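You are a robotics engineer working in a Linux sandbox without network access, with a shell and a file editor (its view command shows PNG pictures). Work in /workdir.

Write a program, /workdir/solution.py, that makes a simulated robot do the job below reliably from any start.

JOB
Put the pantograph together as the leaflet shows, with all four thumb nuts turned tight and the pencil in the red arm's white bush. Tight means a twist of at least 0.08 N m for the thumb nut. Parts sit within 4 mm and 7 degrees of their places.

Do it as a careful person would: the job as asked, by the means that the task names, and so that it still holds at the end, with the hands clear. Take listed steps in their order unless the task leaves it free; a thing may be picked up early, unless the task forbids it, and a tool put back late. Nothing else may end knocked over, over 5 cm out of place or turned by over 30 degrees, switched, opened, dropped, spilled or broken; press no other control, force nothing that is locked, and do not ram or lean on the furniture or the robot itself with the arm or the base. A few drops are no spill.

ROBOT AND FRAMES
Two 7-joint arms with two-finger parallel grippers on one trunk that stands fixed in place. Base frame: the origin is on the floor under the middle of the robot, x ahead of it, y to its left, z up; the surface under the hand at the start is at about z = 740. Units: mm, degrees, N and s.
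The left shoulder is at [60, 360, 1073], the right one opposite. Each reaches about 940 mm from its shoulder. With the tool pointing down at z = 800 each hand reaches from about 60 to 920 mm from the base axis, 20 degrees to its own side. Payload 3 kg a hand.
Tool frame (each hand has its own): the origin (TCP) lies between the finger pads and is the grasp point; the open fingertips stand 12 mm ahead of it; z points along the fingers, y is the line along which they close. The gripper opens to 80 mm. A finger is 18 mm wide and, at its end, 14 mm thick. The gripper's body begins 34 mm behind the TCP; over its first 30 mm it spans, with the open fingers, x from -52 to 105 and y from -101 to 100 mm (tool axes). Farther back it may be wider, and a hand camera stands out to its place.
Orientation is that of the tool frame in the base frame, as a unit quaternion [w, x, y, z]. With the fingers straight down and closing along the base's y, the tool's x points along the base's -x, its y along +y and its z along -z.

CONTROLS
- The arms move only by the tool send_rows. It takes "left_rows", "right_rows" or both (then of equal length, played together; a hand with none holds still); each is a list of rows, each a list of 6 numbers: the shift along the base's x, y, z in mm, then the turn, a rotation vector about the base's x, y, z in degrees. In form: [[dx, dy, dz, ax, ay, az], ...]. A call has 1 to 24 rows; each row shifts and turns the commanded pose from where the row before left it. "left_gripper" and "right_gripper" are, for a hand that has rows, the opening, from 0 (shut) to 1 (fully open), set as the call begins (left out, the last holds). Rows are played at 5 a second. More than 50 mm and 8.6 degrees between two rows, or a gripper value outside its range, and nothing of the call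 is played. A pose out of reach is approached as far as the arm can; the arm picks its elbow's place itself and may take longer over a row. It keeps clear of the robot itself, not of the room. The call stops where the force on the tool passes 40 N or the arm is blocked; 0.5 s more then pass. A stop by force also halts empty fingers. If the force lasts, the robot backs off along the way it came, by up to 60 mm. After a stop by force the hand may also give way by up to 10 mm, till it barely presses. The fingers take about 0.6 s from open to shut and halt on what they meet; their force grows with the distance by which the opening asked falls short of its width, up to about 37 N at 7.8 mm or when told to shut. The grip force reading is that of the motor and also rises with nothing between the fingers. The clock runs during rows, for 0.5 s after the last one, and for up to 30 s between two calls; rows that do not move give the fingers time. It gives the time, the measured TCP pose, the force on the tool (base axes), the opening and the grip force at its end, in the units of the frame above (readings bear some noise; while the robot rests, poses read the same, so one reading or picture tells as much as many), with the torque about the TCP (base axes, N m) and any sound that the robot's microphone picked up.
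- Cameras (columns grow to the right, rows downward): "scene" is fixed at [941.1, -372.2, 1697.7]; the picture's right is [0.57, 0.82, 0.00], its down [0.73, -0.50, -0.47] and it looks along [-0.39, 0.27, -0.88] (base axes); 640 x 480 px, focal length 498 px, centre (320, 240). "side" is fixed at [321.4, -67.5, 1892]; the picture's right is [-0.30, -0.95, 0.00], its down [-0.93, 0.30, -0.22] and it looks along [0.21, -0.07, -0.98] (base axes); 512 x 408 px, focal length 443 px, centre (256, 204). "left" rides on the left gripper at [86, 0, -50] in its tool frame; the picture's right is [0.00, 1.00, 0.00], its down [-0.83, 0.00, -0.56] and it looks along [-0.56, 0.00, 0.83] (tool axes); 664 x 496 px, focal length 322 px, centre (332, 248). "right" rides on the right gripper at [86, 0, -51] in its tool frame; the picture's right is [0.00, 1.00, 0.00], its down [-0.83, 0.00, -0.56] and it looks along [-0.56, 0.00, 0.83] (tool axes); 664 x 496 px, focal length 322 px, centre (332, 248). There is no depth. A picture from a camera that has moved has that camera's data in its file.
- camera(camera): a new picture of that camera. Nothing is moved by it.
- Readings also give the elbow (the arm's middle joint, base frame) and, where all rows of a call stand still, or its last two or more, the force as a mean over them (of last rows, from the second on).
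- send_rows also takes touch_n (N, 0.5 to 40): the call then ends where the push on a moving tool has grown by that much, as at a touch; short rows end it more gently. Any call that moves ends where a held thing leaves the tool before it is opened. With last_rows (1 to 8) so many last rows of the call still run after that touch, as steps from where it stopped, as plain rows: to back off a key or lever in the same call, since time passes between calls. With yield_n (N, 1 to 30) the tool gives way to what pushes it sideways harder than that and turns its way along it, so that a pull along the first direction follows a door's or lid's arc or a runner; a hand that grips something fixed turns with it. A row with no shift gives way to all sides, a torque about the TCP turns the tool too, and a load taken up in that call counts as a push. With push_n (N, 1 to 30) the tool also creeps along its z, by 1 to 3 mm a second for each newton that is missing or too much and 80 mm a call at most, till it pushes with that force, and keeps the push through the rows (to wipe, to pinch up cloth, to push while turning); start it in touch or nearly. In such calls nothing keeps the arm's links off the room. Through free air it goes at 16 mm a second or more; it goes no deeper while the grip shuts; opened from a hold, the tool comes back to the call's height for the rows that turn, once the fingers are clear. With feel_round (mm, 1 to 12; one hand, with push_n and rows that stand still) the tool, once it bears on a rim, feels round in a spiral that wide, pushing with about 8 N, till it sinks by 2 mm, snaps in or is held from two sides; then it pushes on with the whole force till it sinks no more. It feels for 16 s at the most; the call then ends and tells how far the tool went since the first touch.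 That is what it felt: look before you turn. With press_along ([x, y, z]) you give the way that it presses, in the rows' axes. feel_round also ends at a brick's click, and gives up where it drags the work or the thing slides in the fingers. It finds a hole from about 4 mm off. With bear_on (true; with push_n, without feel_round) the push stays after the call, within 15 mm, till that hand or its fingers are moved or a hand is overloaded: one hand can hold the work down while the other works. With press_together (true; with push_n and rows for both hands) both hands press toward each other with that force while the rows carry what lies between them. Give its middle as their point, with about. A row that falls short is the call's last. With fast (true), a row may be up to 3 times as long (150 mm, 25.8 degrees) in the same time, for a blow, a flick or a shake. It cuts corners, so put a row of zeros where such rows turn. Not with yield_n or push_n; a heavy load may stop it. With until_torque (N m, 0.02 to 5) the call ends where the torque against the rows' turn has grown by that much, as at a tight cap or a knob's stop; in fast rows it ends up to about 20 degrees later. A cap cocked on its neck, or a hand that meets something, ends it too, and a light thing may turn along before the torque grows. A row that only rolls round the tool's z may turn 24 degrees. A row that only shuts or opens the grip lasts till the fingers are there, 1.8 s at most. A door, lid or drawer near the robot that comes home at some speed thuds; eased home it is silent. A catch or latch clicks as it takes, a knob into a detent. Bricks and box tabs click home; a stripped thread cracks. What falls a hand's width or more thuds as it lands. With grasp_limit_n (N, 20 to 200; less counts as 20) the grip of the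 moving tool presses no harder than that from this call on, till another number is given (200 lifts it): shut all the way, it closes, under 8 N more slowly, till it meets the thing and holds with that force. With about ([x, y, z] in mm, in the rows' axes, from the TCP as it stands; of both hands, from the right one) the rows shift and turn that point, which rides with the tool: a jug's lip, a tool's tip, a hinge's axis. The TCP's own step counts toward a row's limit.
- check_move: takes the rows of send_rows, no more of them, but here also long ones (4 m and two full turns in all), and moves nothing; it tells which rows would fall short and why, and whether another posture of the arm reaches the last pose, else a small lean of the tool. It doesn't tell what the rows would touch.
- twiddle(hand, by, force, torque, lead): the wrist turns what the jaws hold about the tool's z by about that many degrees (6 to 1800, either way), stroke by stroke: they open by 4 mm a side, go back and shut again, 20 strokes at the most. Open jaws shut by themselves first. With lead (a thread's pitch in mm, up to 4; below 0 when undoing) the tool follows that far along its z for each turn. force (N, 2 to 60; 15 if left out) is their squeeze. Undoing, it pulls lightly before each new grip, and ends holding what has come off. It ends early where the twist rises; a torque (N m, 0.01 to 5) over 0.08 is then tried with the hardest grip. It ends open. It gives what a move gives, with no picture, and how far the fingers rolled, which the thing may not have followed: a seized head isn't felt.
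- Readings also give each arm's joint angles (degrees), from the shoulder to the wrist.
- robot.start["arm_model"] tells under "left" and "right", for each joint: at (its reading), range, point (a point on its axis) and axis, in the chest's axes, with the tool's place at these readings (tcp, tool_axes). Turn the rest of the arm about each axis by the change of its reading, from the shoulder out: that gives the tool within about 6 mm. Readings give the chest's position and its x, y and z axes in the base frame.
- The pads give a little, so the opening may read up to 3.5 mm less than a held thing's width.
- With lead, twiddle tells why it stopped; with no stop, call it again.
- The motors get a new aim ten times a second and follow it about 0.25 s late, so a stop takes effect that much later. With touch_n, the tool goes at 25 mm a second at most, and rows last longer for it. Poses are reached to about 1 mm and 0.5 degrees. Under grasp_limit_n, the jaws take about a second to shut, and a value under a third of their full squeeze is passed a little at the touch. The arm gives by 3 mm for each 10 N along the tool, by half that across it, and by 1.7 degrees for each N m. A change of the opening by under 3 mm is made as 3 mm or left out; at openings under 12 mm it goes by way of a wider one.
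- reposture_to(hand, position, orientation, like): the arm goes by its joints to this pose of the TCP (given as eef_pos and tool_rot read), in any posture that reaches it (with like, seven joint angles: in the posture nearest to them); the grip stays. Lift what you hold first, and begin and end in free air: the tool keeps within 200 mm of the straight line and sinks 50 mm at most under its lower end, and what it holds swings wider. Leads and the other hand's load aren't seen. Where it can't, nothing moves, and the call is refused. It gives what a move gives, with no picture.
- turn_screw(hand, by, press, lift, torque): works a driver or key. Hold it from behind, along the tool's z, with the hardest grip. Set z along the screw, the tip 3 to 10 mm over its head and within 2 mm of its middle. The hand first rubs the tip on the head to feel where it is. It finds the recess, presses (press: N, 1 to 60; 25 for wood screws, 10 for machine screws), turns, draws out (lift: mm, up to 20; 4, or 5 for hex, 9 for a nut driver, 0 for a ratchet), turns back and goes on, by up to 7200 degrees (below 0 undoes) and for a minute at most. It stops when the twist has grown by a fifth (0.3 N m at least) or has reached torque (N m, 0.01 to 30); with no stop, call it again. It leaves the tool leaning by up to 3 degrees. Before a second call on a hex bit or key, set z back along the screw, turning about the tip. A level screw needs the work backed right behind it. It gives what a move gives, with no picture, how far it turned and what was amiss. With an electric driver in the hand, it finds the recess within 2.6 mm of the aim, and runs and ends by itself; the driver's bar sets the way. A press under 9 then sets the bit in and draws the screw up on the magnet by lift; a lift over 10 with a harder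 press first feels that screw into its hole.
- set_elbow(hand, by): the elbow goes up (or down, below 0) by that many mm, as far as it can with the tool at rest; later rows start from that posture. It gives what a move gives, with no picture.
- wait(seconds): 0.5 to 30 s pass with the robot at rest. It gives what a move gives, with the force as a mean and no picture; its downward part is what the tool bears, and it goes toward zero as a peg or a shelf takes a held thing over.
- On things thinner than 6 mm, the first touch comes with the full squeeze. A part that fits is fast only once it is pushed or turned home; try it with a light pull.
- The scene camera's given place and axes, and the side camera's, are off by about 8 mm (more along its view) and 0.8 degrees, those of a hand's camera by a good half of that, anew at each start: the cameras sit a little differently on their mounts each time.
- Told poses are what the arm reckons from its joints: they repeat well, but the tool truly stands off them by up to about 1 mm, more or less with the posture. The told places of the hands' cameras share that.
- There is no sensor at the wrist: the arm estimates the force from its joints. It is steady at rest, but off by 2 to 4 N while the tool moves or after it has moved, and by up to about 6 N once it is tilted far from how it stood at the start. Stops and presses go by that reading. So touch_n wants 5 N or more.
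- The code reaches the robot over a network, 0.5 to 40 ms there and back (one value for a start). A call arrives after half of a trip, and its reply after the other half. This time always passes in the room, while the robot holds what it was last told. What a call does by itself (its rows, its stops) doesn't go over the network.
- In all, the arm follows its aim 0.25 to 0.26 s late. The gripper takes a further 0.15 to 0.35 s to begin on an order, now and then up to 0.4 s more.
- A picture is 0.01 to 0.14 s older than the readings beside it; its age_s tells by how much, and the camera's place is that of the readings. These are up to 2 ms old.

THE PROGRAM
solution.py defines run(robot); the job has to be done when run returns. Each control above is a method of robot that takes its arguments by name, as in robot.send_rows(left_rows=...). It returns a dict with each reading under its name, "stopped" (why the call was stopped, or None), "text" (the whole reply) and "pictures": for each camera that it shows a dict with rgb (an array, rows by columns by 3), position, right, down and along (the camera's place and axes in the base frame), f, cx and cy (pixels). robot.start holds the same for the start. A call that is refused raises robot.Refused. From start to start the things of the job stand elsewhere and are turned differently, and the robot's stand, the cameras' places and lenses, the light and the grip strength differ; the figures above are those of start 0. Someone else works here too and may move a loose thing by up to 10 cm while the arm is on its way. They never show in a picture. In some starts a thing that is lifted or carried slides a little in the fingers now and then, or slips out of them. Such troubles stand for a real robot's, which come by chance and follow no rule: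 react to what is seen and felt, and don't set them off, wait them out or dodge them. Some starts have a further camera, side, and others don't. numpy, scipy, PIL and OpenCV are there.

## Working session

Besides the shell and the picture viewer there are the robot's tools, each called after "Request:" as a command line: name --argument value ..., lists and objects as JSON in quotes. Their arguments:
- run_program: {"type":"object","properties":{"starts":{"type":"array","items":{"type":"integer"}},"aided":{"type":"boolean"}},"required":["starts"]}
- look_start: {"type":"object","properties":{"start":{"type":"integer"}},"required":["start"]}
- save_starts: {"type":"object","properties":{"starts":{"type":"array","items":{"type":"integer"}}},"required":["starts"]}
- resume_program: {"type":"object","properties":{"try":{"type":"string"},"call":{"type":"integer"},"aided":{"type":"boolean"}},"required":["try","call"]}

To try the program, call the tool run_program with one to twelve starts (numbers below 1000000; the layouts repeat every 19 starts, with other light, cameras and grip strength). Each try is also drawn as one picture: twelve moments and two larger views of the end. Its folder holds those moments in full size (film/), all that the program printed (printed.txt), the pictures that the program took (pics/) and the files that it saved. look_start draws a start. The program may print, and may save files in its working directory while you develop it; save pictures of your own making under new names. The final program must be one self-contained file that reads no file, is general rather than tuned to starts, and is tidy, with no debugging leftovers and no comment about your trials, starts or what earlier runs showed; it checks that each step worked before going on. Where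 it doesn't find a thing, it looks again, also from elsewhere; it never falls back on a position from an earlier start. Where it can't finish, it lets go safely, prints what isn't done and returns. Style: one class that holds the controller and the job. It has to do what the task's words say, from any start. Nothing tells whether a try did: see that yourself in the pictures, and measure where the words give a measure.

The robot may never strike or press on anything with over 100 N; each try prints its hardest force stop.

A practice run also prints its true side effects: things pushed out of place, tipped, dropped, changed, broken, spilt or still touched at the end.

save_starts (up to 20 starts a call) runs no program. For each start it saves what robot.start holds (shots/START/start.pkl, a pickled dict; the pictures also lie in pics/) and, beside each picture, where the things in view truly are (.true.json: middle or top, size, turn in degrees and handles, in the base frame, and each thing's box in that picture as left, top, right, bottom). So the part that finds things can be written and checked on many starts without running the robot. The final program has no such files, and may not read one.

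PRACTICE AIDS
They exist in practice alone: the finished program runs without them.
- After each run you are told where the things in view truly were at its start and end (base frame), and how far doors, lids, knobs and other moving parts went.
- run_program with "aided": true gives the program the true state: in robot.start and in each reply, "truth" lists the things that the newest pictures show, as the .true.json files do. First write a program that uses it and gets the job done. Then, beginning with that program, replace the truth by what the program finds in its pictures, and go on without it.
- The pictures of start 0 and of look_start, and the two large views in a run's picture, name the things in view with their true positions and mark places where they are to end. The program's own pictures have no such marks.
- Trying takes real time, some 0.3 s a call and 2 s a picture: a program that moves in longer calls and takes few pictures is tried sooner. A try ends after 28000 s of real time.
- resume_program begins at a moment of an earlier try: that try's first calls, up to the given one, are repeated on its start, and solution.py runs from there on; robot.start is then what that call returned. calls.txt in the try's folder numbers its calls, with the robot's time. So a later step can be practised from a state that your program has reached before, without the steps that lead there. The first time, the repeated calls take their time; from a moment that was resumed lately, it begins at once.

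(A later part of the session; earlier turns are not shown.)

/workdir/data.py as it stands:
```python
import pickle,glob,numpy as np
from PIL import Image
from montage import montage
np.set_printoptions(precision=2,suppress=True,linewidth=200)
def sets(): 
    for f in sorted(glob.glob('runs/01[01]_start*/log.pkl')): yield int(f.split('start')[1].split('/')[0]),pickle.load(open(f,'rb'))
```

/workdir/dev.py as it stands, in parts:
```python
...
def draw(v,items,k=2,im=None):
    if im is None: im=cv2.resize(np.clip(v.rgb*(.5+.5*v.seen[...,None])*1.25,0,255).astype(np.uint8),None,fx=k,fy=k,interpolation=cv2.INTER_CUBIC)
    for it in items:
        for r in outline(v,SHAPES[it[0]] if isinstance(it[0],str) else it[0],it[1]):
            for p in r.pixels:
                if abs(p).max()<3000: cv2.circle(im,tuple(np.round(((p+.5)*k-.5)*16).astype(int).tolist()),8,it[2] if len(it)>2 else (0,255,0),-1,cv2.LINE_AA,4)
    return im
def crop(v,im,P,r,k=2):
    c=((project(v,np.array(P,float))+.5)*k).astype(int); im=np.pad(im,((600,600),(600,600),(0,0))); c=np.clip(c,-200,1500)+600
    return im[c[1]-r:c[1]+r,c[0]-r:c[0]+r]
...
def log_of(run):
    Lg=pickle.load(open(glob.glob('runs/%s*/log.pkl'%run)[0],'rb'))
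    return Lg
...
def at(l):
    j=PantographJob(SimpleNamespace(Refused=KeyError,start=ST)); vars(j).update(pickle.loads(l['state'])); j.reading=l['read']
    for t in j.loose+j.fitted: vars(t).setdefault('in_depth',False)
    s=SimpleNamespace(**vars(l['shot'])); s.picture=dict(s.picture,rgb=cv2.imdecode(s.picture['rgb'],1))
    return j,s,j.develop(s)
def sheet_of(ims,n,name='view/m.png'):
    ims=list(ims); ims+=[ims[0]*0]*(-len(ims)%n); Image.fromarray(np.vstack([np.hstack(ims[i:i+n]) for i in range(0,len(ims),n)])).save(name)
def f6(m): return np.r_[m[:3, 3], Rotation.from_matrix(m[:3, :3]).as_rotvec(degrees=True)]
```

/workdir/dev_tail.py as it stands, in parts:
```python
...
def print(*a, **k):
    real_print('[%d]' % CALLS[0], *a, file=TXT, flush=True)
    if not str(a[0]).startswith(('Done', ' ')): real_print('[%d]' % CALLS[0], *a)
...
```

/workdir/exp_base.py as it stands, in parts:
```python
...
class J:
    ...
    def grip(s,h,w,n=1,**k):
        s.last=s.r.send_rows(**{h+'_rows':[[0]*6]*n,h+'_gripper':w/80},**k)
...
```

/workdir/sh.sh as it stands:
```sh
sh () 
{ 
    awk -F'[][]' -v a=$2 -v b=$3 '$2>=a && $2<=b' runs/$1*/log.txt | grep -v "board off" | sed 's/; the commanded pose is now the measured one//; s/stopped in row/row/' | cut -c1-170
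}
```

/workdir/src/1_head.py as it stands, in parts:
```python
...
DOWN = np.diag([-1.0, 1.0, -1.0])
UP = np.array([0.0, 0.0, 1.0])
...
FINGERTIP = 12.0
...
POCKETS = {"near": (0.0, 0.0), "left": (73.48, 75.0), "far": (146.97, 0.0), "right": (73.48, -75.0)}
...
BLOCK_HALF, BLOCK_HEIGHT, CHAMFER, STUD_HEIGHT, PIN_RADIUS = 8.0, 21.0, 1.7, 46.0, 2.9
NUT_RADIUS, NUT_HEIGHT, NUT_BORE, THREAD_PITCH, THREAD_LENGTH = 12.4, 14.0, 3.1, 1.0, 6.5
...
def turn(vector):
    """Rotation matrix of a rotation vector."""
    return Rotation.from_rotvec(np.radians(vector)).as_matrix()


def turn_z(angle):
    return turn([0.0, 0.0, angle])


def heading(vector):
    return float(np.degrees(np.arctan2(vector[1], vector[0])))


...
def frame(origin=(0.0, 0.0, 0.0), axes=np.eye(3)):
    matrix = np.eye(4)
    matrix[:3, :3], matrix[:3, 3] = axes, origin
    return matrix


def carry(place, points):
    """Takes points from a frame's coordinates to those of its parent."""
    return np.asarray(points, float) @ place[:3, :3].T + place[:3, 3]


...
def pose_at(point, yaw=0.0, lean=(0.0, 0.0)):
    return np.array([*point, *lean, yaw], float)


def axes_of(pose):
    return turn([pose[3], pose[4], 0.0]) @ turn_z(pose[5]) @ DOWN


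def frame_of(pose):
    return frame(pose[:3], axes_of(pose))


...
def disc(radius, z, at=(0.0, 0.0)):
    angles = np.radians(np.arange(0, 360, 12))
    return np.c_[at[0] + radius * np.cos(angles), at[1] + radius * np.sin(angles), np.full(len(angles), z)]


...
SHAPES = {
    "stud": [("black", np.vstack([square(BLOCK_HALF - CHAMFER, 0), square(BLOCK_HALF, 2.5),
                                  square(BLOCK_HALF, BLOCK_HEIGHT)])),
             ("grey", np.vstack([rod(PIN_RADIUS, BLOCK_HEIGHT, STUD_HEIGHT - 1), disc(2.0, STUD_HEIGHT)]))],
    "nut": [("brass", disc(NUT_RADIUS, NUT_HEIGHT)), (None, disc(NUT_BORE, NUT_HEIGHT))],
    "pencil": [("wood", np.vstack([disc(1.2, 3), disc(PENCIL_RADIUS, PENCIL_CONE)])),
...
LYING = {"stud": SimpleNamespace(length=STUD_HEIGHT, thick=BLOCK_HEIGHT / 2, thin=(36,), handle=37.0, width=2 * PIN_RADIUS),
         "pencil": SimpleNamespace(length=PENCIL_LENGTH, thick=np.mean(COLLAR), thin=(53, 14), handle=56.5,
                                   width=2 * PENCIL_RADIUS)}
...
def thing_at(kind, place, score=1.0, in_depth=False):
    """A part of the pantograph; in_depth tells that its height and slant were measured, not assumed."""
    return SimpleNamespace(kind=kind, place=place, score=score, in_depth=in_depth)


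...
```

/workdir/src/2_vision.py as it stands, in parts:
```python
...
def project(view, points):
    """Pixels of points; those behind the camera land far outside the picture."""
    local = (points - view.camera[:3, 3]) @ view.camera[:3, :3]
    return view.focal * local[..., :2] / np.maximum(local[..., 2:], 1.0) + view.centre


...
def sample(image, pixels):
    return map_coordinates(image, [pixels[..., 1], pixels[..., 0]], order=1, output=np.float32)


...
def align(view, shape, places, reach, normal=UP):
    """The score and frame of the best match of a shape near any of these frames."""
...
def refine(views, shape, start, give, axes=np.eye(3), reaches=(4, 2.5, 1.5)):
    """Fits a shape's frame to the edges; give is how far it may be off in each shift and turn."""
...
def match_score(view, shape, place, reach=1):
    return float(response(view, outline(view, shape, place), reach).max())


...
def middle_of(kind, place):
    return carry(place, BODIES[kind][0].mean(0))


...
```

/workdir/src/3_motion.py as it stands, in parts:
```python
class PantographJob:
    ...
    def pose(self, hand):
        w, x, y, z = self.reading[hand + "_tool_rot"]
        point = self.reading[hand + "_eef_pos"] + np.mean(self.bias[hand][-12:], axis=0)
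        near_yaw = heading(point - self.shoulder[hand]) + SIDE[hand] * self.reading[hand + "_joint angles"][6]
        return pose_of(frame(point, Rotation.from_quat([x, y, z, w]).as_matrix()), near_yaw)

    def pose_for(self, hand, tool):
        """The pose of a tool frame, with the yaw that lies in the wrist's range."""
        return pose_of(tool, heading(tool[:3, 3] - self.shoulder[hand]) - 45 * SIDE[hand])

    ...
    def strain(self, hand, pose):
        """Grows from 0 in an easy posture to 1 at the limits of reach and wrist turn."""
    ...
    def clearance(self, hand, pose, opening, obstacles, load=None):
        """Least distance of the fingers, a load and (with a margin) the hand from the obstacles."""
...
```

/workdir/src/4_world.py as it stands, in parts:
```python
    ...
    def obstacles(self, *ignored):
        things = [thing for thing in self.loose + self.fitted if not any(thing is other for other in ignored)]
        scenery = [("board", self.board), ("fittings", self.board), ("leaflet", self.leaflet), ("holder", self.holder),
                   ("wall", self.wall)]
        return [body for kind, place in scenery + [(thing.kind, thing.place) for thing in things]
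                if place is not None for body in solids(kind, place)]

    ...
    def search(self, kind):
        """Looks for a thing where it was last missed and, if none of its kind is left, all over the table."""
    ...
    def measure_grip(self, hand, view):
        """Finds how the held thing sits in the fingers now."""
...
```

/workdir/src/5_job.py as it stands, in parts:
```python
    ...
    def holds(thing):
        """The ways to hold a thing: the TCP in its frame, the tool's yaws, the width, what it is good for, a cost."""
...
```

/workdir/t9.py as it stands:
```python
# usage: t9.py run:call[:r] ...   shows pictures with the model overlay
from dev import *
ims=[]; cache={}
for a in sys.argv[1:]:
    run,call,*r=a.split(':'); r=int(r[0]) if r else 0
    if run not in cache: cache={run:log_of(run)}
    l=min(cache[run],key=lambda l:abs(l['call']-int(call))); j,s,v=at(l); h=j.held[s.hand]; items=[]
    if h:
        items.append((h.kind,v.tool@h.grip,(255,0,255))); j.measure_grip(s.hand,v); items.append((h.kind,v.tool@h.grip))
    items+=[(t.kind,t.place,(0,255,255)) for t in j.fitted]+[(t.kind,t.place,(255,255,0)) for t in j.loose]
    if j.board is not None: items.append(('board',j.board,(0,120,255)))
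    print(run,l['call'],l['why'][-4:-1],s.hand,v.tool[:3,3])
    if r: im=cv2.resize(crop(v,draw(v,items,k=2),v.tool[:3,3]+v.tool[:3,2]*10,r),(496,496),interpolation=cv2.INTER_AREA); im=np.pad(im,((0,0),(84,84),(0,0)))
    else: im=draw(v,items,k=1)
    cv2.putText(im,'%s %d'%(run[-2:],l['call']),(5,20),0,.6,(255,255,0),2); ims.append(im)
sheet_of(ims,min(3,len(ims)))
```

View /workdir/view/m.png

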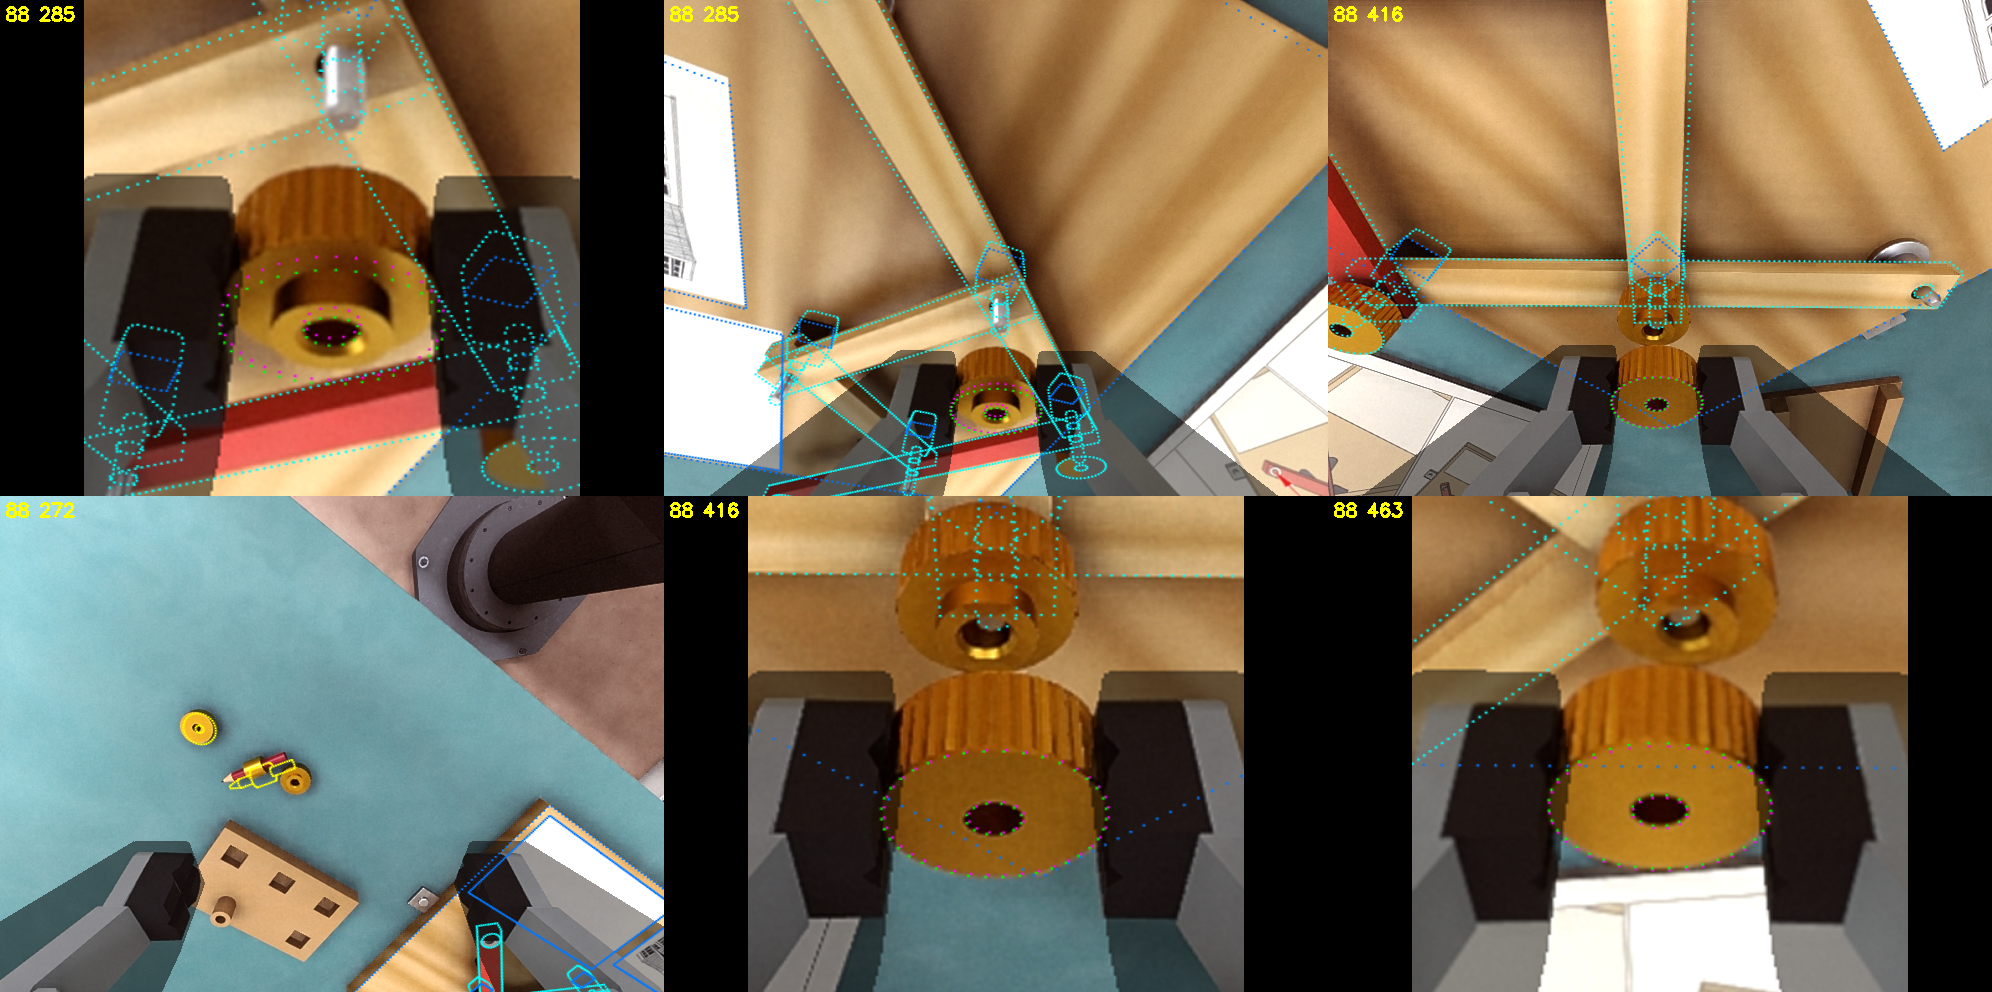

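```bash
cd /workdir
grep -h "grasp nut" runs/01[45]_*/log.txt | awk '{for(i=1;i<=NF;i++) if($i=="score") print $(i+1)}' | sort | uniq -c | head -20; cat t6.py; source sh.sh; sh 016_start76 478 512 | cut -c1-140 | head -20
```

```text
      1 0.54
      1 0.73
      1 0.81
      1 0.82
      2 0.83
     10 0.85
     21 0.86
     13 0.87
      5 0.88
      1 0.89
      1 0.90
      1 0.91
      1 0.93
from dev import *
L=pickle.load(open('layouts.pkl','rb')); st=pickle.load(open('shots/0/start.pkl','rb'))
def world(s):
    T=L[s]; get=lambda n:[t for t in T if t['name']==n]
    j=PantographJob(SimpleNamespace(Refused=KeyError,start=st)); hc=np.array(get('stud holder')[0]['centre'])
    j.board=frame([hc[0]-100,hc[1]+325,754]); j.holder=frame([*hc[:2],740],turn_z(get('stud holder')[0]['yaw']+90))
    j.wall=frame([0,j.board[1,3]+690,740])
    lf=(get('leaflet') or [dict(centre=[hc[0]+230,hc[1]+250],yaw=-90)])[0]; R=turn_z(lf['yaw']+90)
    j.leaflet=frame(np.r_[lf['centre'][:2],743]-R[:,0]*95.5,R@turn([0,-62,0]))
    for t in T:
        k=NAME.get(t['name']); c=np.array(t['centre'],float)
        if not k: continue
        if t['tilt']>45: p=frame(c,turn_z(t['yaw']-90)@turn([0,90,0]))@frame(-UP*(30 if k=='pencil' else 23))@frame(axes=turn_z(180))
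        else: p=frame([*c[:2],755 if 'arm' in k else 740],turn_z(t['yaw']))
        j.loose.append(thing_at(k,p))
    return j
def simulate(j):
    out=[]
    for g in j.steps():
        o=''
        for _ in range(4):
            plan=j.plan_fetch(g)
            if plan and plan.use=='drag': o+='D%s%.0f(%.0f)'%(plan.hand[0],plan.cost,norm(plan.shift)); plan.thing.place=frame(plan.shift)@plan.thing.place; continue
            if not plan: o+='NONE' if any(th.kind==g.kind for th in j.loose) else '?'; break
            j.loose=[x for x in j.loose if x is not plan.thing]; o+='%s%s%s%.0f'%(plan.hand[0].upper(),plan.use[0],'^%.0f:'%norm(plan.pose[3:5]) if norm(plan.pose[3:5])>1 else '',plan.cost)+('w%.0f'%plan.width if plan.use=='move' else '')
            if plan.use=='fit' or (plan.use=='upend' and g.kind=='pencil'): break
            sg=j.staging(g.kind,plan.thing.place[:3,:3] if plan.use=='move' else np.eye(3),j.obstacles())
            seat=j.choose_seat(plan.hand,plan,sg,j.obstacles())[1] if plan.use=='move' else sg.seats[0]
            j.loose.append(thing_at(g.kind,seat))
        out.append(o); j.fitted.append(SimpleNamespace(kind=g.kind,place=frame(-THREAD_LENGTH*UP*(g.kind=='nut'))@g.seats[0]))
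    return out
def plot(j):
    im=np.full((750,600,3),255,np.uint8)
    for b in j.obstacles():
        P=b.corners[:,:2]; h=cv2.convexHull(np.c_[(600-P[:,1])/2,(1000-P[:,0])/2].astype(np.int32)); cv2.polylines(im,[h],True,(0,0,0),1)
    for t in j.loose:
        if t.kind=='pencil': p=t.place[:3,3]; cv2.circle(im,(int((600-p[1])/2),int((1000-p[0])/2)),2,(255,0,0),-1)
    return im[:420]
if __name__=='__main__':
    ims=[]
    for s in map(int,sys.argv[1:]) if sys.argv[1:] else range(19):
        j=world(s); im=plot(j); cv2.putText(im,str(s),(5,20),0,.7,(255,0,0),2); ims.append(im); t0=time.time()
        print(s,' '.join(simulate(j)),'t%.0f'%(time.time()-t0),flush=True)
    ims+=[ims[0]*0]*(-len(ims)%4); Image.fromarray(np.vstack([np.hstack(ims[i:i+4]) for i in range(0,len(ims),4)])).save('view/lay.png')
[478]   1607s twiddles 26 2204 [(90, 2, ''), (90, 2, '')] [(90, 2, ''), (42, 2, 'the twist at the wrist rose to the torque asked for'), (2, 
[480]   1609s in place True [-0.1 -0.1  1.2  0.2 -0.4  0. ] 0.71
[480] Done: the thumb nut on the near stud
[480] the pencil in the bush: no pencil can be gripped
[484]   1617s FALLEN pencil [ 712.  -106.1  746.1  -47.9  -75.8  -46.3] slant 5 score 0.75
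[484]   1617s LOOK pencil [697.5 -79.7 747.7] ((15, -35), (15, 35)) True
[484] the pencil in the bush: no pencil can be gripped
[488]   1626s FALLEN pencil [ 711.7 -106.6  747.7  -52.2  -77.1  -43.9] slant 6 score 0.75
[488]   1626s LOOK pencil [697.6 -79.8 747.9] ((15, -35), (15, 35)) True
[488] the pencil in the bush: no pencil can be gripped
[492]   1636s FALLEN pencil [ 711.5 -106.1  747.2  -47.7  -77.8  -47.7] slant 3 score 0.73
[492]   1636s LOOK pencil [697.8 -80.  747.7] ((15, -35), (15, 35)) True
[492] the pencil in the bush: no pencil can be gripped
[496]   1646s FALLEN pencil [ 712.3 -106.4  746.6  -50.   -75.7  -44.8] slant 6 score 0.75
[496]   1646s LOOK pencil [697.2 -79.7 748.4] ((15, -35), (15, 35)) True
[496] the pencil in the bush: no pencil can be gripped
[500]   1655s FALLEN pencil [ 711.7 -106.4  746.8  -48.3  -77.5  -47. ] slant 3 score 0.75
[500]   1655s LOOK pencil [698.1 -80.  747.8] ((15, -35), (15, 35)) True
[500] the pencil in the bush: no pencil can be gripped
[504]   1664s FALLEN pencil [ 711.8 -106.5  747.3  -50.5  -77.4  -45.5] slant 4 score 0.75
```

```bash
cd /workdir; cat > t23.py <<'E'
from dev import *
Lg=log_of('016_start84'); l=Lg[-1]; print(l['call'],l['why'])
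j,s,v=at(l); print([(t.kind,middle_of(t.kind,t.place).round()) for t in j.loose])
h=j.held['left']; place=frame_of(j.pose('left'))@h.grip
print(f6(place), place[:3,2])
meeting=pose_at([542,0,875],90,(45,0)); axes=axes_of(meeting)
axes = Rotation.align_vectors([-place[:3, 2]], [axes[:, 2]])[0].as_matrix() @ axes
tool=frame(carry(place, 37 * UP), axes); grip=inv(tool)@place
held=SimpleNamespace(kind='stud',grip=grip,width=5.8)
attitude=axes@grip[:3,:3]; print(attitude.round(2), np.argmax(np.abs(attitude[2])))
E
python t23.py; python t9.py 016_start76:500 016_start76:486 016_start76:507
```

```text
65 ['run', 'complete', 'attempt', 'fetch', 'upend', 'photograph', 'keep']
[('nut', array([ 576., -172.,  747.])), ('short arm', array([529., 392., 759.])), ('plain arm', array([532., 437., 759.])), ('short arm', array([522., 304., 759.])), ('red arm', array([525., 348., 759.])), ('nut', array([ 537., -269.,  747.])), ('nut', array([ 916., -215.,  747.])), ('nut', array([ 843., -359.,  747.])), ('stud', array([ 621., -277.,  751.])), ('stud', array([ 688., -402.,  751.])), ('pencil', array([ 723., -146.,  748.]))]
[542.18   4.33 864.5   35.74 -35.09  84.79] [ 0.01 -0.71  0.7 ]
[[ 0.   -1.    0.01]
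 [ 0.7  -0.   -0.71]
 [ 0.71  0.01  0.7 ]] 0
016_start76 500 ['<genexpr>', 'look_for', 'photograph'] right [683.31 -91.86 923.58]
016_start76 486 ['<genexpr>', 'look_for', 'photograph'] right [682.01 -68.7  923.64]
016_start76 506 ['<genexpr>', 'look_for', 'photograph'] right [682.35 -69.38 923.64]
```

View /workdir/view/m.png

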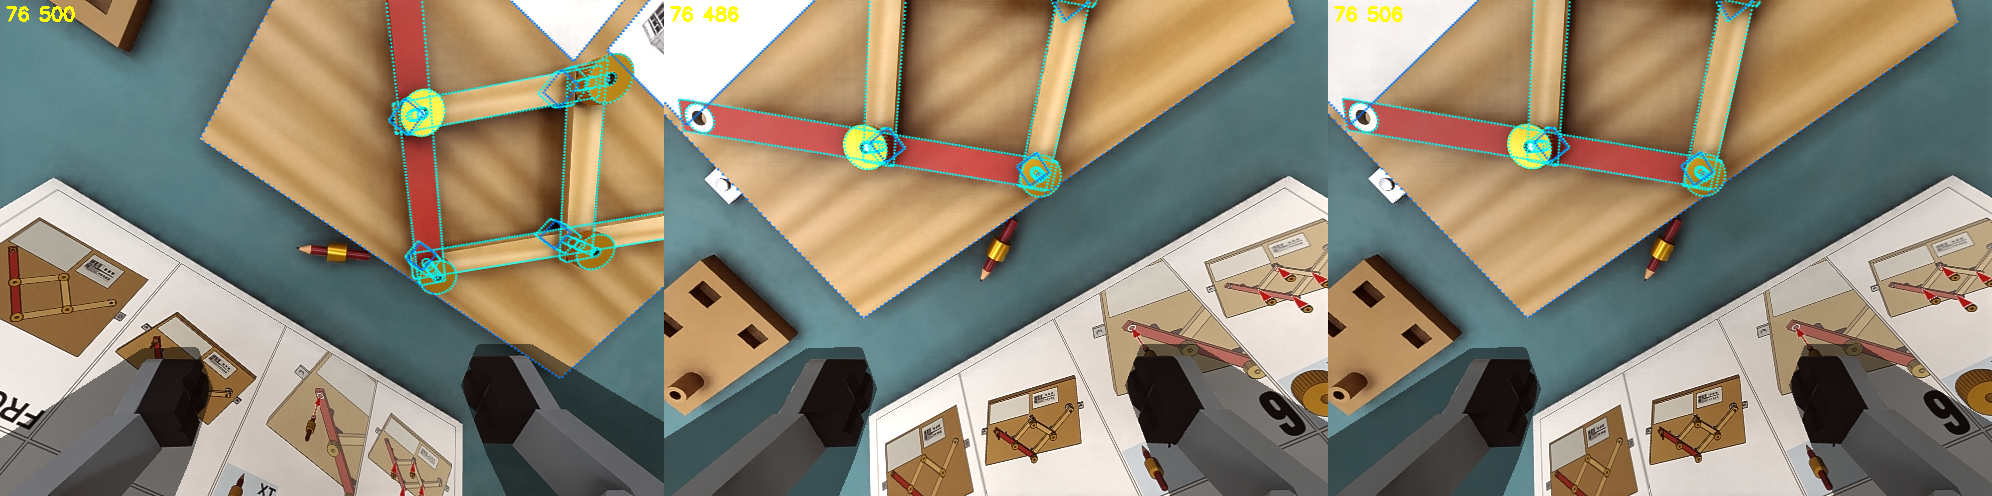

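```bash
cd /workdir; cat > t24.py <<'E'
from dev import *
Lg=log_of('016_start76'); l=[l for l in Lg if l['call']==480][0]
j,s,v=at(l); th=[t for t in j.loose if t.kind=='pencil'][0]
j.fitted.append(thing_at('nut',j.board@frame((0,0,26))))
print('board',f6(j.board).round(1),'leaflet',f6(j.leaflet).round(1),'pencil',middle_of('pencil',th.place).round(1),heading(th.place[:3,2]))
ob=j.obstacles(th)
def why(hand,pose,op):
    c=[j.clearance(hand,pose,op,[b]) for b in ob]; k=np.argsort(c)[:2]; return ' '.join('%.1f@%s'%(c[i],ob[i].centre.round()) for i in k), round(j.strain(hand,pose),2)
for h in j.holds(th):
  for lean in (0,-15,15):
    a=np.radians(abs(lean)); pads = carry(th.place, h.spot) + (9.5 * np.sin(a) + 4 * np.cos(a) - FINGERTIP) * UP
    tool = frame(pads, turn_z(h.yaws[0]) @ turn([0, lean, 0]) @ DOWN) @ frame((4 - FINGERTIP) * UP)
    p=j.pose_for('right',tool); print(np.round(h.spot,1),'%.0f'%h.yaws[0],h.width,lean,why('right',p,h.width+5))
top = carry(th.place, (BLOCK_HALF + FINGERTIP, 0, LYING['pencil'].thick))
for side in (90,-90):
  for sh in (0,-25,-45,-70):
    p=j.pose_for('right',frame(top+sh*th.place[:3,2],turn_z(heading(th.place[:3,2])+side)@DOWN)); print('drag',side,sh,why('right',p,0))
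E
python t24.py; time python t6.py
```

```text
board [512.3 -20.8 753.7  -0.    0.   -0. ] leaflet [773.3 -74.2 742.7  -0.6 -62.   -1.1] pencil [697.5 -79.7 747.7] 118.09544542877387
[ 5.7  0.  33.4] 118 16.0 0 ('-5.7@[534. -21. 747.] -4.7@[874. -76. 858.]', np.float64(0.0))
[ 5.7  0.  33.4] 118 16.0 -15 ('-11.5@[874. -76. 858.] -6.6@[534. -21. 747.]', np.float64(0.07))
[ 5.7  0.  33.4] 118 16.0 15 ('-6.7@[659. -21. 787.] -6.5@[534. -21. 747.]', 0.0)
[ 5.7  0.  33.4] 298 16.0 0 ('-5.7@[534. -21. 747.] -4.7@[874. -76. 858.]', np.float64(0.66))
[ 5.7  0.  33.4] 298 16.0 -15 ('-6.5@[534. -21. 747.] -6.3@[586. -96. 787.]', np.float64(0.75))
[ 5.7  0.  33.4] 298 16.0 15 ('-11.5@[874. -76. 858.] -6.6@[534. -21. 747.]', np.float64(0.57))
[ 5.7  0.  53. ] 118 7.6 0 ('-10.3@[586. -96. 787.] -5.7@[534. -21. 747.]', 0.0)
[ 5.7  0.  53. ] 118 7.6 -15 ('-7.0@[534. -21. 747.] -3.2@[586. -96. 787.]', np.float64(0.05))
[ 5.7  0.  53. ] 118 7.6 15 ('-9.9@[659. -21. 787.] -9.4@[586. -96. 787.]', 0.0)
[ 5.7  0.  53. ] 298 7.6 0 ('-10.3@[586. -96. 787.] -5.7@[534. -21. 747.]', np.float64(0.69))
[ 5.7  0.  53. ] 298 7.6 -15 ('-9.4@[586. -96. 787.] -7.0@[534. -21. 747.]', np.float64(0.78))
[ 5.7  0.  53. ] 298 7.6 15 ('-7.0@[534. -21. 747.] -3.2@[586. -96. 787.]', np.float64(0.6))
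[ 5.7  0.  14. ] 118 7.6 0 ('-13.0@[874. -76. 858.] 1.7@[534. -21. 747.]', np.float64(0.02))
[ 5.7  0.  14. ] 118 7.6 -15 ('-19.9@[874. -76. 858.] 1.7@[534. -21. 747.]', np.float64(0.11))
[ 5.7  0.  14. ] 118 7.6 15 ('-4.7@[874. -76. 858.] 1.6@[586. -96. 787.]', 0.0)
[ 5.7  0.  14. ] 298 7.6 0 ('-13.0@[874. -76. 858.] 1.7@[659. -21. 787.]', np.float64(0.63))
[ 5.7  0.  14. ] 298 7.6 -15 ('-5.2@[659. -21. 787.] -4.7@[586. -96. 776.]', np.float64(0.72))
[ 5.7  0.  14. ] 298 7.6 15 ('-19.9@[874. -76. 858.] 1.7@[534. -21. 747.]', np.float64(0.54))
[ 5.7  0.  30. ] 208 60.0 0 ('-9.2@[659. -21. 787.] -5.7@[534. -21. 747.]', np.float64(0.83))
[ 5.7  0.  30. ] 208 60.0 -15 ('-24.2@[874. -76. 858.] -6.6@[534. -21. 747.]', np.float64(0.82))
[ 5.7  0.  30. ] 208 60.0 15 ('-9.4@[659. -21. 787.] -6.5@[534. -21. 747.]', np.float64(0.83))
[ 5.7  0.  30. ] 28 60.0 0 ('-9.2@[659. -21. 787.] -5.7@[534. -21. 747.]', np.float64(0.01))
[ 5.7  0.  30. ] 28 60.0 -15 ('-9.4@[659. -21. 787.] -6.5@[534. -21. 747.]', 0.0)
[ 5.7  0.  30. ] 28 60.0 15 ('-6.6@[534. -21. 747.] -6.3@[659. -21. 787.]', np.float64(0.62))
[ 5.7 -4.5 30. ] 208 60.0 0 ('-10.3@[659. -21. 787.] -5.7@[534. -21. 747.]', np.float64(0.83))
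[ 5.7 -4.5 30. ] 208 60.0 -15 ('-20.8@[874. -76. 858.] -6.6@[534. -21. 747.]', np.float64(0.82))
[ 5.7 -4.5 30. ] 208 60.0 15 ('-7.0@[534. -21. 747.] -6.3@[659. -21. 787.]', np.float64(0.84))
[ 5.7 -4.5 30. ] 28 60.0 0 ('-10.3@[659. -21. 787.] -5.7@[534. -21. 747.]', 0.0)
[ 5.7 -4.5 30. ] 28 60.0 -15 ('-7.0@[534. -21. 747.] -6.3@[659. -21. 787.]', 0.0)
[ 5.7 -4.5 30. ] 28 60.0 15 ('-6.6@[534. -21. 747.] -6.3@[659. -21. 787.]', np.float64(0.57))
[ 5.7  4.5 30. ] 208 60.0 0 ('-10.3@[659. -21. 787.] -7.0@[874. -76. 858.]', np.float64(0.83))
[ 5.7  4.5 30. ] 208 60.0 -15 ('-27.7@[874. -76. 858.] -6.6@[534. -21. 747.]', np.float64(0.82))
[ 5.7  4.5 30. ] 208 60.0 15 ('-9.4@[659. -21. 787.] -5.6@[534. -21. 747.]', np.float64(0.83))
[ 5.7  4.5 30. ] 28 60.0 0 ('-10.3@[659. -21. 787.] -5.7@[534. -21. 747.]', np.float64(0.06))
[ 5.7  4.5 30. ] 28 60.0 -15 ('-9.4@[659. -21. 787.] -5.6@[534. -21. 747.]', 0.0)
[ 5.7  4.5 30. ] 28 60.0 15 ('-6.6@[534. -21. 747.] -5.8@[659. -21. 787.]', np.float64(0.67))
drag 90 0 ('2.0@[534. -21. 747.] 4.0@[659. -21. 787.]', np.float64(0.82))
drag 90 -25 ('-6.1@[874. -76. 858.] 4.0@[659. -21. 787.]', np.float64(0.86))
drag 90 -45 ('-14.7@[874. -76. 858.] 4.0@[659. -21. 787.]', np.float64(0.9))
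drag 90 -70 ('-25.5@[874. -76. 858.] 16.0@[534. -21. 747.]', np.float64(0.94))
drag -90 0 ('2.0@[534. -21. 747.] 4.0@[659. -21. 787.]', 0.0)
drag -90 -25 ('4.0@[659. -21. 787.] 7.5@[659. -21. 778.]', np.float64(0.0))
drag -90 -45 ('4.0@[659. -21. 787.] 9.0@[874. -76. 858.]', np.float64(0.03))
drag -90 -70 ('-1.8@[874. -76. 858.] 16.0@[534. -21. 747.]', np.float64(0.07))
0 Rf6 Rf6 Lf6 Rf7 Lf5 Lf4 Lf8 Lf4 Rf5 Rf5 Rf5 Rf5 Dr55(70)Rm^15:27w60Ru6 t8
1 Lf6 Lf6 Rf6 Rf6 Lf5 Lf5 Lf8 Lf4 Lf5 Lf5 Lf5 Lf6 Ru7 t7
2 Lf6 Rm16w6Lf6 Rf9 Rm^28:19w6Lf6 Lf5 Lf4 Lf8 Lf4 Lf6 Lf5 Rf6 Rf6 Rm24w8Lu6 t7
3 Rf6 Rf6 Lf6 Lf7 Lf5 Lf4 Lf8 Lf4 Lf5 Rf5 Lf5 Lf7 Rm^28:24w16Lu6 t7
4 Rf6 Rf6 Rf6 Lf8 Lf5 Lf4 Lf8 Lf4 Rf6 Lf5 Rf5 Rm^15:20w25Rf5 Rm24w8Lu6 t7
5 Rf6 Rf6 Rf6 Lf6 Lf5 Lf4 Lf8 Lf4 Rf5 Lf5 Lf5 Lf9 Dr46(45)Rm26w60Lu6 t9
6 Rf8 Rf7 Rf6 Rm^28:19w6Lf6 Lf5 Lf4 Lf9 Lf4 Rf7 Lf6 Rf5 Rf5 Rm24w8Lu6 t8
7 Lf6 Lf6 Rf6 Rf6 Lf5 Lf4 Lf8 Lf4 Lf5 Lf5 Rf5 Rf6 Ru6 t8
8 Lf7 Rm16w16Lf5 Rf6 Rm24w6Lu6Lf5 Lf5 Lf4 Lf8 Lf4 Lf8 Rm18w25Lf5 Rf9 Rm^42:26w25Lf5 Rm24w8Lu6 t7
9 Lf6 Rf6 Rf6 Rf10 Lf5 Lf5 Lf8 Lf4 Rf7 Rf6 Rf5 Rf5 Ru7 t6
10 Lf6 Lf6 Rf8 Rm^15:19w6Rf6 Lf5 Lf4 Lf8 Lf5 Lf7 Lf5 Rf5 Rf5 Ru6 t7
11 Lf6 Lf6 Rf6 Lf10 Lf5 Lf5 Lf8 Lf6 Lf5 Lf5 Rf5 Rf5 Rm26w60Lu6 t9
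12 Lf6 Lf6 Rf6 Lf6 Lf5 Lf5 Lf8 Lf4 Lf5 Lf5 Rf5 Rf9 Ru7 t6
13 Rf6 Rf6 Rf6 Rf6 Lf5 Lf4 Lf8 Lf4 Rf5 Rf5 Rf5 Rf5 Ru7 t6
14 Rf9 Rf8 Rf6 Rf6 Lf5 Lf4 Lf8 Lf4 Lf5 Rf8 Rf5 Rf7 Ru8 t6
15 Rf6 Rf6 Rf6 Rf6 Lf5 Lf5 Lf8 Lf4 Rf7 Lf8 Rm^15:20w25Rf5 Rm^28:21w25Rf5 Lu6 t10
16 Lf6 Rf10 Rf8 Rm^15:17w6Lf6 Lf5 Lf4 Lf8 Lf4 Lf5 Lf5 Rf5 Rf5 Lu6 t8
17 Lf6 Rf7 Lf8 Rf9 Lf5 Lf4 Lf8 Lf4 Lf5 Lf5 Lf5 Lf5 Lu6 t7
18 Lf6 Lf6 Rf5 Rf6 Lf5 Lf4 Lf8 Lf4 Lf5 Lf5 Rf5 Rf5 Ru6 t6
real	2m18.802s
user	2m18.785s
sys	0m0.104s
```

```bash
cd /workdir; cat > t25.py <<'E'
import glob,re,sys,collections
C=collections.defaultdict(lambda:[0,0,0]); ex=collections.defaultdict(list)
for f in sorted(sum([glob.glob('runs/%s_*/log.txt'%a) for a in sys.argv[1:]],[])):
    kind=None; prev=''; off=''
    for ln in open(f):
        m=re.search(r'grasp (.*?) (left|right) ',ln)
        if m: kind=m.group(1)
        if 'board off' in ln: off=ln.split('off')[1][:17]
        if 'FEEL' in ln:
            C[kind][1]+=1; C[kind][2]+= 'None' in ln; ex[kind].append(f[5:16]+ln.split()[0]+(' None' if 'None' in ln else '')+' '+prev.split('left')[1][:5]+off)
        if 'Done' in ln: C[kind][0]+=1
        prev=ln
for k in C: print(k,C[k]); print('   ',' | '.join(x[9:] for x in ex[k] if x[9:11] not in ('83','88'))[:1500])
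E
python t25.py 014 015 016
```

```text
stud [108, 20, 0]
    46[47]  11.4 [ 0.9 -0.5 -0.4  | 46[125]  10.1 [ 0.8 -0.3 -0.3  | 46[167]  4.5  [-0.3  0.2  0.   | 48[92]  10.1 [ 0.4 -1.2 -0.3  | 55[72]  6.6  [-0.2 -0.   0.   | 55[83]  7.4  [-0.1  0.7  0.4  | 55[94]  6.7  [-0.5 -0.   0.   | 55[161]  4.6  [-0.3 -0.5 -0.   | 55[183]  5.0  [-0.4 -0.3 -0.2  | 55[194]  4.6  [-0.2 -0.2 -0.   | 55[204]  11.8 [-0.4  0.1  0.1  | 59[128]  10.2 [-0.3  0.7  0.4  | 67[47]  11.6 [ 0.   0.3 -0.7  | 67[85]  11.0 [ 0.   0.4  0.2  | 67[113]  10.1 [-0.2  0.5  0.2  | 69[61]  10.7 [ 0.4 -1.   0.4  | 79[47]  10.5 [ 0.2  0.4  0.2  | 84[48]  10.4 [ 0.6  1.1 -0.5  | 91[44]  10.6 [-0.3  0.  -0.  
plain arm [26, 0, 0]
    
short arm [45, 8, 5]
    48[187] None  27.5 [ 0.2 -1.3 -0.1  | 48[198] None  27.3 [ 0.1 -1.3 -0.1  | 48[209] None  27.6 [ 0.2 -1.4 -0.2  | 55[306]  20.1 [-1.1 -1.4  0.1  | 60[195] None  11.8 [-1.1  0.8  0.   | 71[171] None  25.4 [ 0.   0.6 -0.   | 91[133]  23.4 [ 0.6  1.2 -0.1 
red arm [23, 0, 0]
    
nut [76, 25, 24]
    
pencil [15, 1, 1]
    55[427] None  6.1  [-0.3 -0.1  0.2 
```

```bash
cd /workdir; cat > t26.py <<'E'
from dev import *
Lg=log_of('016_start88'); ims=[]
for c in (276,285,416):
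    l=min(Lg,key=lambda l:abs(l['call']-c)); j,s,v=at(l); print(l['call'],l['why'][-4:-1])
    if c==276: p=min([t for t in j.loose if t.kind=='nut'],key=lambda t:norm(t.place[:3,3]-v.tool[:3,3])).place
    elif c==285: p=v.tool@j.held['left'].grip
    else: p=j.board@frame((*POCKETS['left'],26))
    best=(0,)
    for R,h in product((6,6.5,7,7.5),(3,4,5,6)):
        sh=[('brass',disc(NUT_RADIUS,14-h)),(None,disc(R,14))]
        q=refine([v],sh,align(v,sh,[p],10)[1],(1,1,.3,.3,.3,.1)); sc=match_score(v,sh,q,0)
        if sc>best[0]: best=(sc,R,h,q,sh)
    print(best[:3],f6(inv(p)@best[3]).round(1)); ims.append(cv2.resize(crop(v,draw(v,[(best[4],best[3])],k=6),p[:3,3]+10*UP,300,6) if 0 else draw(v,[(best[4],best[3])],k=4)[tuple(slice(int(a*4)-240,int(a*4)+240) for a in project(v,p[:3,3]+10*UP)[::-1])],(480,480)))
sheet_of(ims,3)
E
python t26.py
```

```text
276 ['approach', 'inspect', 'photograph']
(0.6577115654945374, 7.5, 6) [ 2.   0.9  0.1 -0.1 -0.   0. ]
285 ['insert', 'bring_over', 'photograph']
(0.5478468537330627, 7, 4) [ 1.  -2.7  0.   0.  -0.   0. ]
416 ['insert', 'bring_over', 'photograph']
(0.5489252209663391, 7, 4) [ 1.1 -0.8  0.1  0.1 -0.  -0. ]
```

View /workdir/view/m.png

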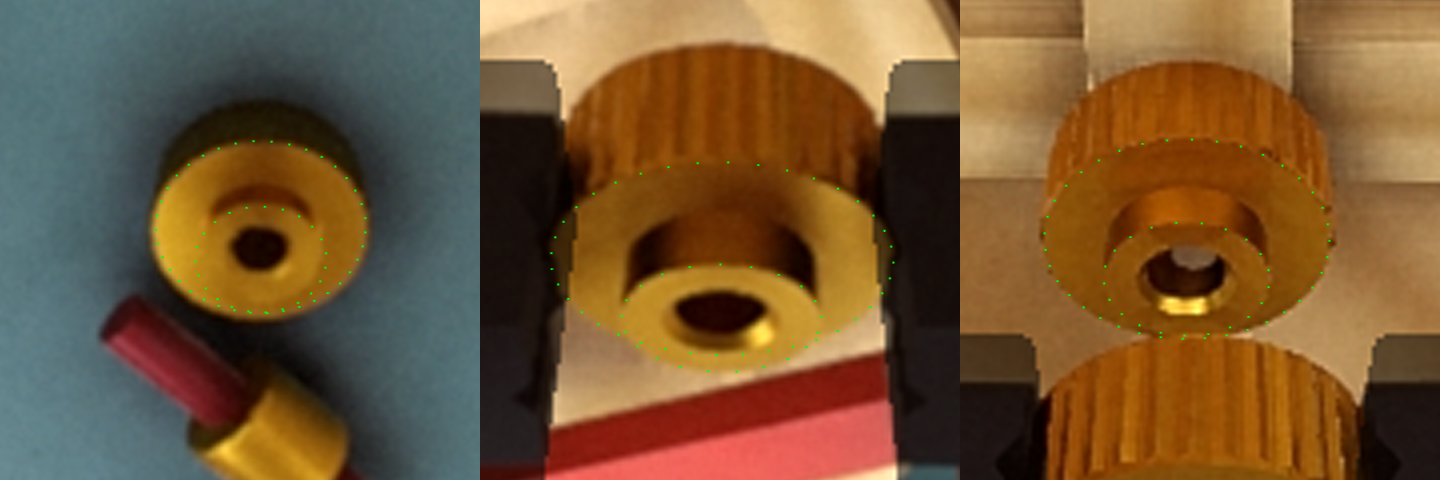

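```bash
cd /workdir; cat > t27.py <<'E'
from dev import *
def relief(view,place):
    rings=np.array([disc(r,NUT_HEIGHT) for r in (5,6.3,7.6,8.9,10.2)])
    light=np.log(sample(cv2.GaussianBlur(view.rgb[...,0]+view.rgb[...,1],(0,0),0.7),project(view,carry(place,rings)))+8)
    return np.percentile(np.abs(np.diff(light,axis=0)).max(0),75)
out=[]; S=[]
for r in sorted(glob.glob('runs/01[456]_*/log.pkl')):
    Lg=pickle.load(open(r,'rb'))
    for l in Lg:
        if not ('inspect' in l['why'] or 'bring_over' in l['why']): continue
        st=pickle.loads(l['state']); h=st['held'][l['shot'].hand]
        if 'bring_over' in l['why'] and not (h and h.kind=='nut'): continue
        if 'inspect' in l['why'] and not any(t.kind=='nut' and norm((t.place-l['shot'].tool)[:2,3])<15 for t in st['loose']): continue
        j,s,v=at(l)
        if h: j.measure_grip(s.hand,v); p=v.tool@j.held[s.hand].grip; w='held'
        else:
            t=min([t for t in j.loose if t.kind=='nut'],key=lambda t:norm((t.place-v.tool)[:2,3])); w='free'
            p=refine([v],SHAPES['nut'],align(v,SHAPES['nut'],[t.place],12)[1],(2,2,.05,.1,.1,8))
        sc=match_score(v,SHAPES['nut'],p)
        out.append((round(relief(v,p),3),w,r[5:16],l['call'],round(sc,2))); S.append((out[-1],cv2.resize(crop(v,draw(v,[('nut',p)],k=2),carry(p,14*UP),110),(220,220))))
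S.sort(key=lambda s:-s[0][0]); print(len(S),np.percentile([s[0][0] for s in S],[50,75,90]))
for s in S[:16]: print(s[0])
sheet_of([s[1] for s in S[:16]],8)
E
time python t27.py
```

```text
226 [0.04 0.05 0.1 ]
(np.float32(1.437), 'held', '016_start83', 1310, 0.41)
(np.float32(0.912), 'free', '016_start83', 1047, 0.66)
(np.float32(0.734), 'free', '016_start83', 1302, 0.7)
(np.float32(0.692), 'held', '016_start83', 598, 0.35)
(np.float32(0.552), 'free', '016_start83', 920, 0.61)
(np.float32(0.526), 'free', '016_start83', 575, 0.59)
(np.float32(0.523), 'free', '016_start83', 569, 0.54)
(np.float32(0.523), 'free', '016_start83', 592, 0.56)
(np.float32(0.523), 'free', '016_start83', 926, 0.57)
(np.float32(0.517), 'free', '016_start83', 586, 0.54)
(np.float32(0.509), 'held', '016_start88', 285, 0.4)
(np.float32(0.504), 'held', '016_start83', 1056, 0.38)
(np.float32(0.464), 'free', '016_start83', 555, 0.65)
(np.float32(0.39), 'held', '016_start83', 806, 0.4)
(np.float32(0.387), 'free', '016_start88', 276, 0.68)
(np.float32(0.34), 'free', '016_start83', 799, 0.68)
real	0m18.506s
user	0m18.049s
sys	0m0.811s
```

View /workdir/view/m.png

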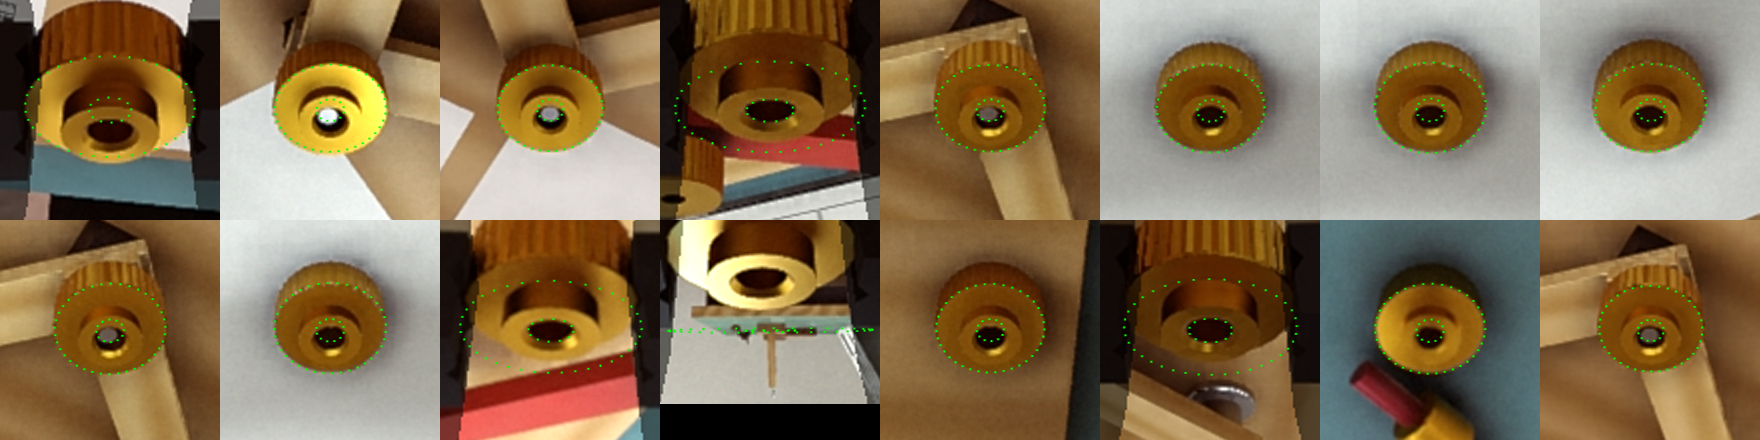

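```bash
cd /workdir; sed -i 's/for s in S\[:16\]: print(s\[0\])/print([(float(s[0][0]).__round__(2),s[0][1],s[0][2][-2:],s[0][3]) for s in S[16:32]])/; s/S\[:16\]\],8/S[16:32]],8/' t27.py; python t27.py
```

```text
226 [0.04 0.05 0.1 ]
[(0.27, 'held', '83', 1079), (0.23, 'held', '83', 936), (0.16, 'held', '83', 933), (0.13, 'held', '83', 1067), (0.12, 'held', '83', 1886), (0.1, 'held', '83', 1054), (0.1, 'held', '83', 1872), (0.1, 'held', '83', 1899), (0.1, 'held', '83', 1874), (0.1, 'held', '91', 279), (0.09, 'held', '88', 561), (0.09, 'held', '88', 568), (0.09, 'held', '49', 215), (0.08, 'held', '88', 507), (0.08, 'held', '88', 528), (0.07, 'held', '88', 550)]
```

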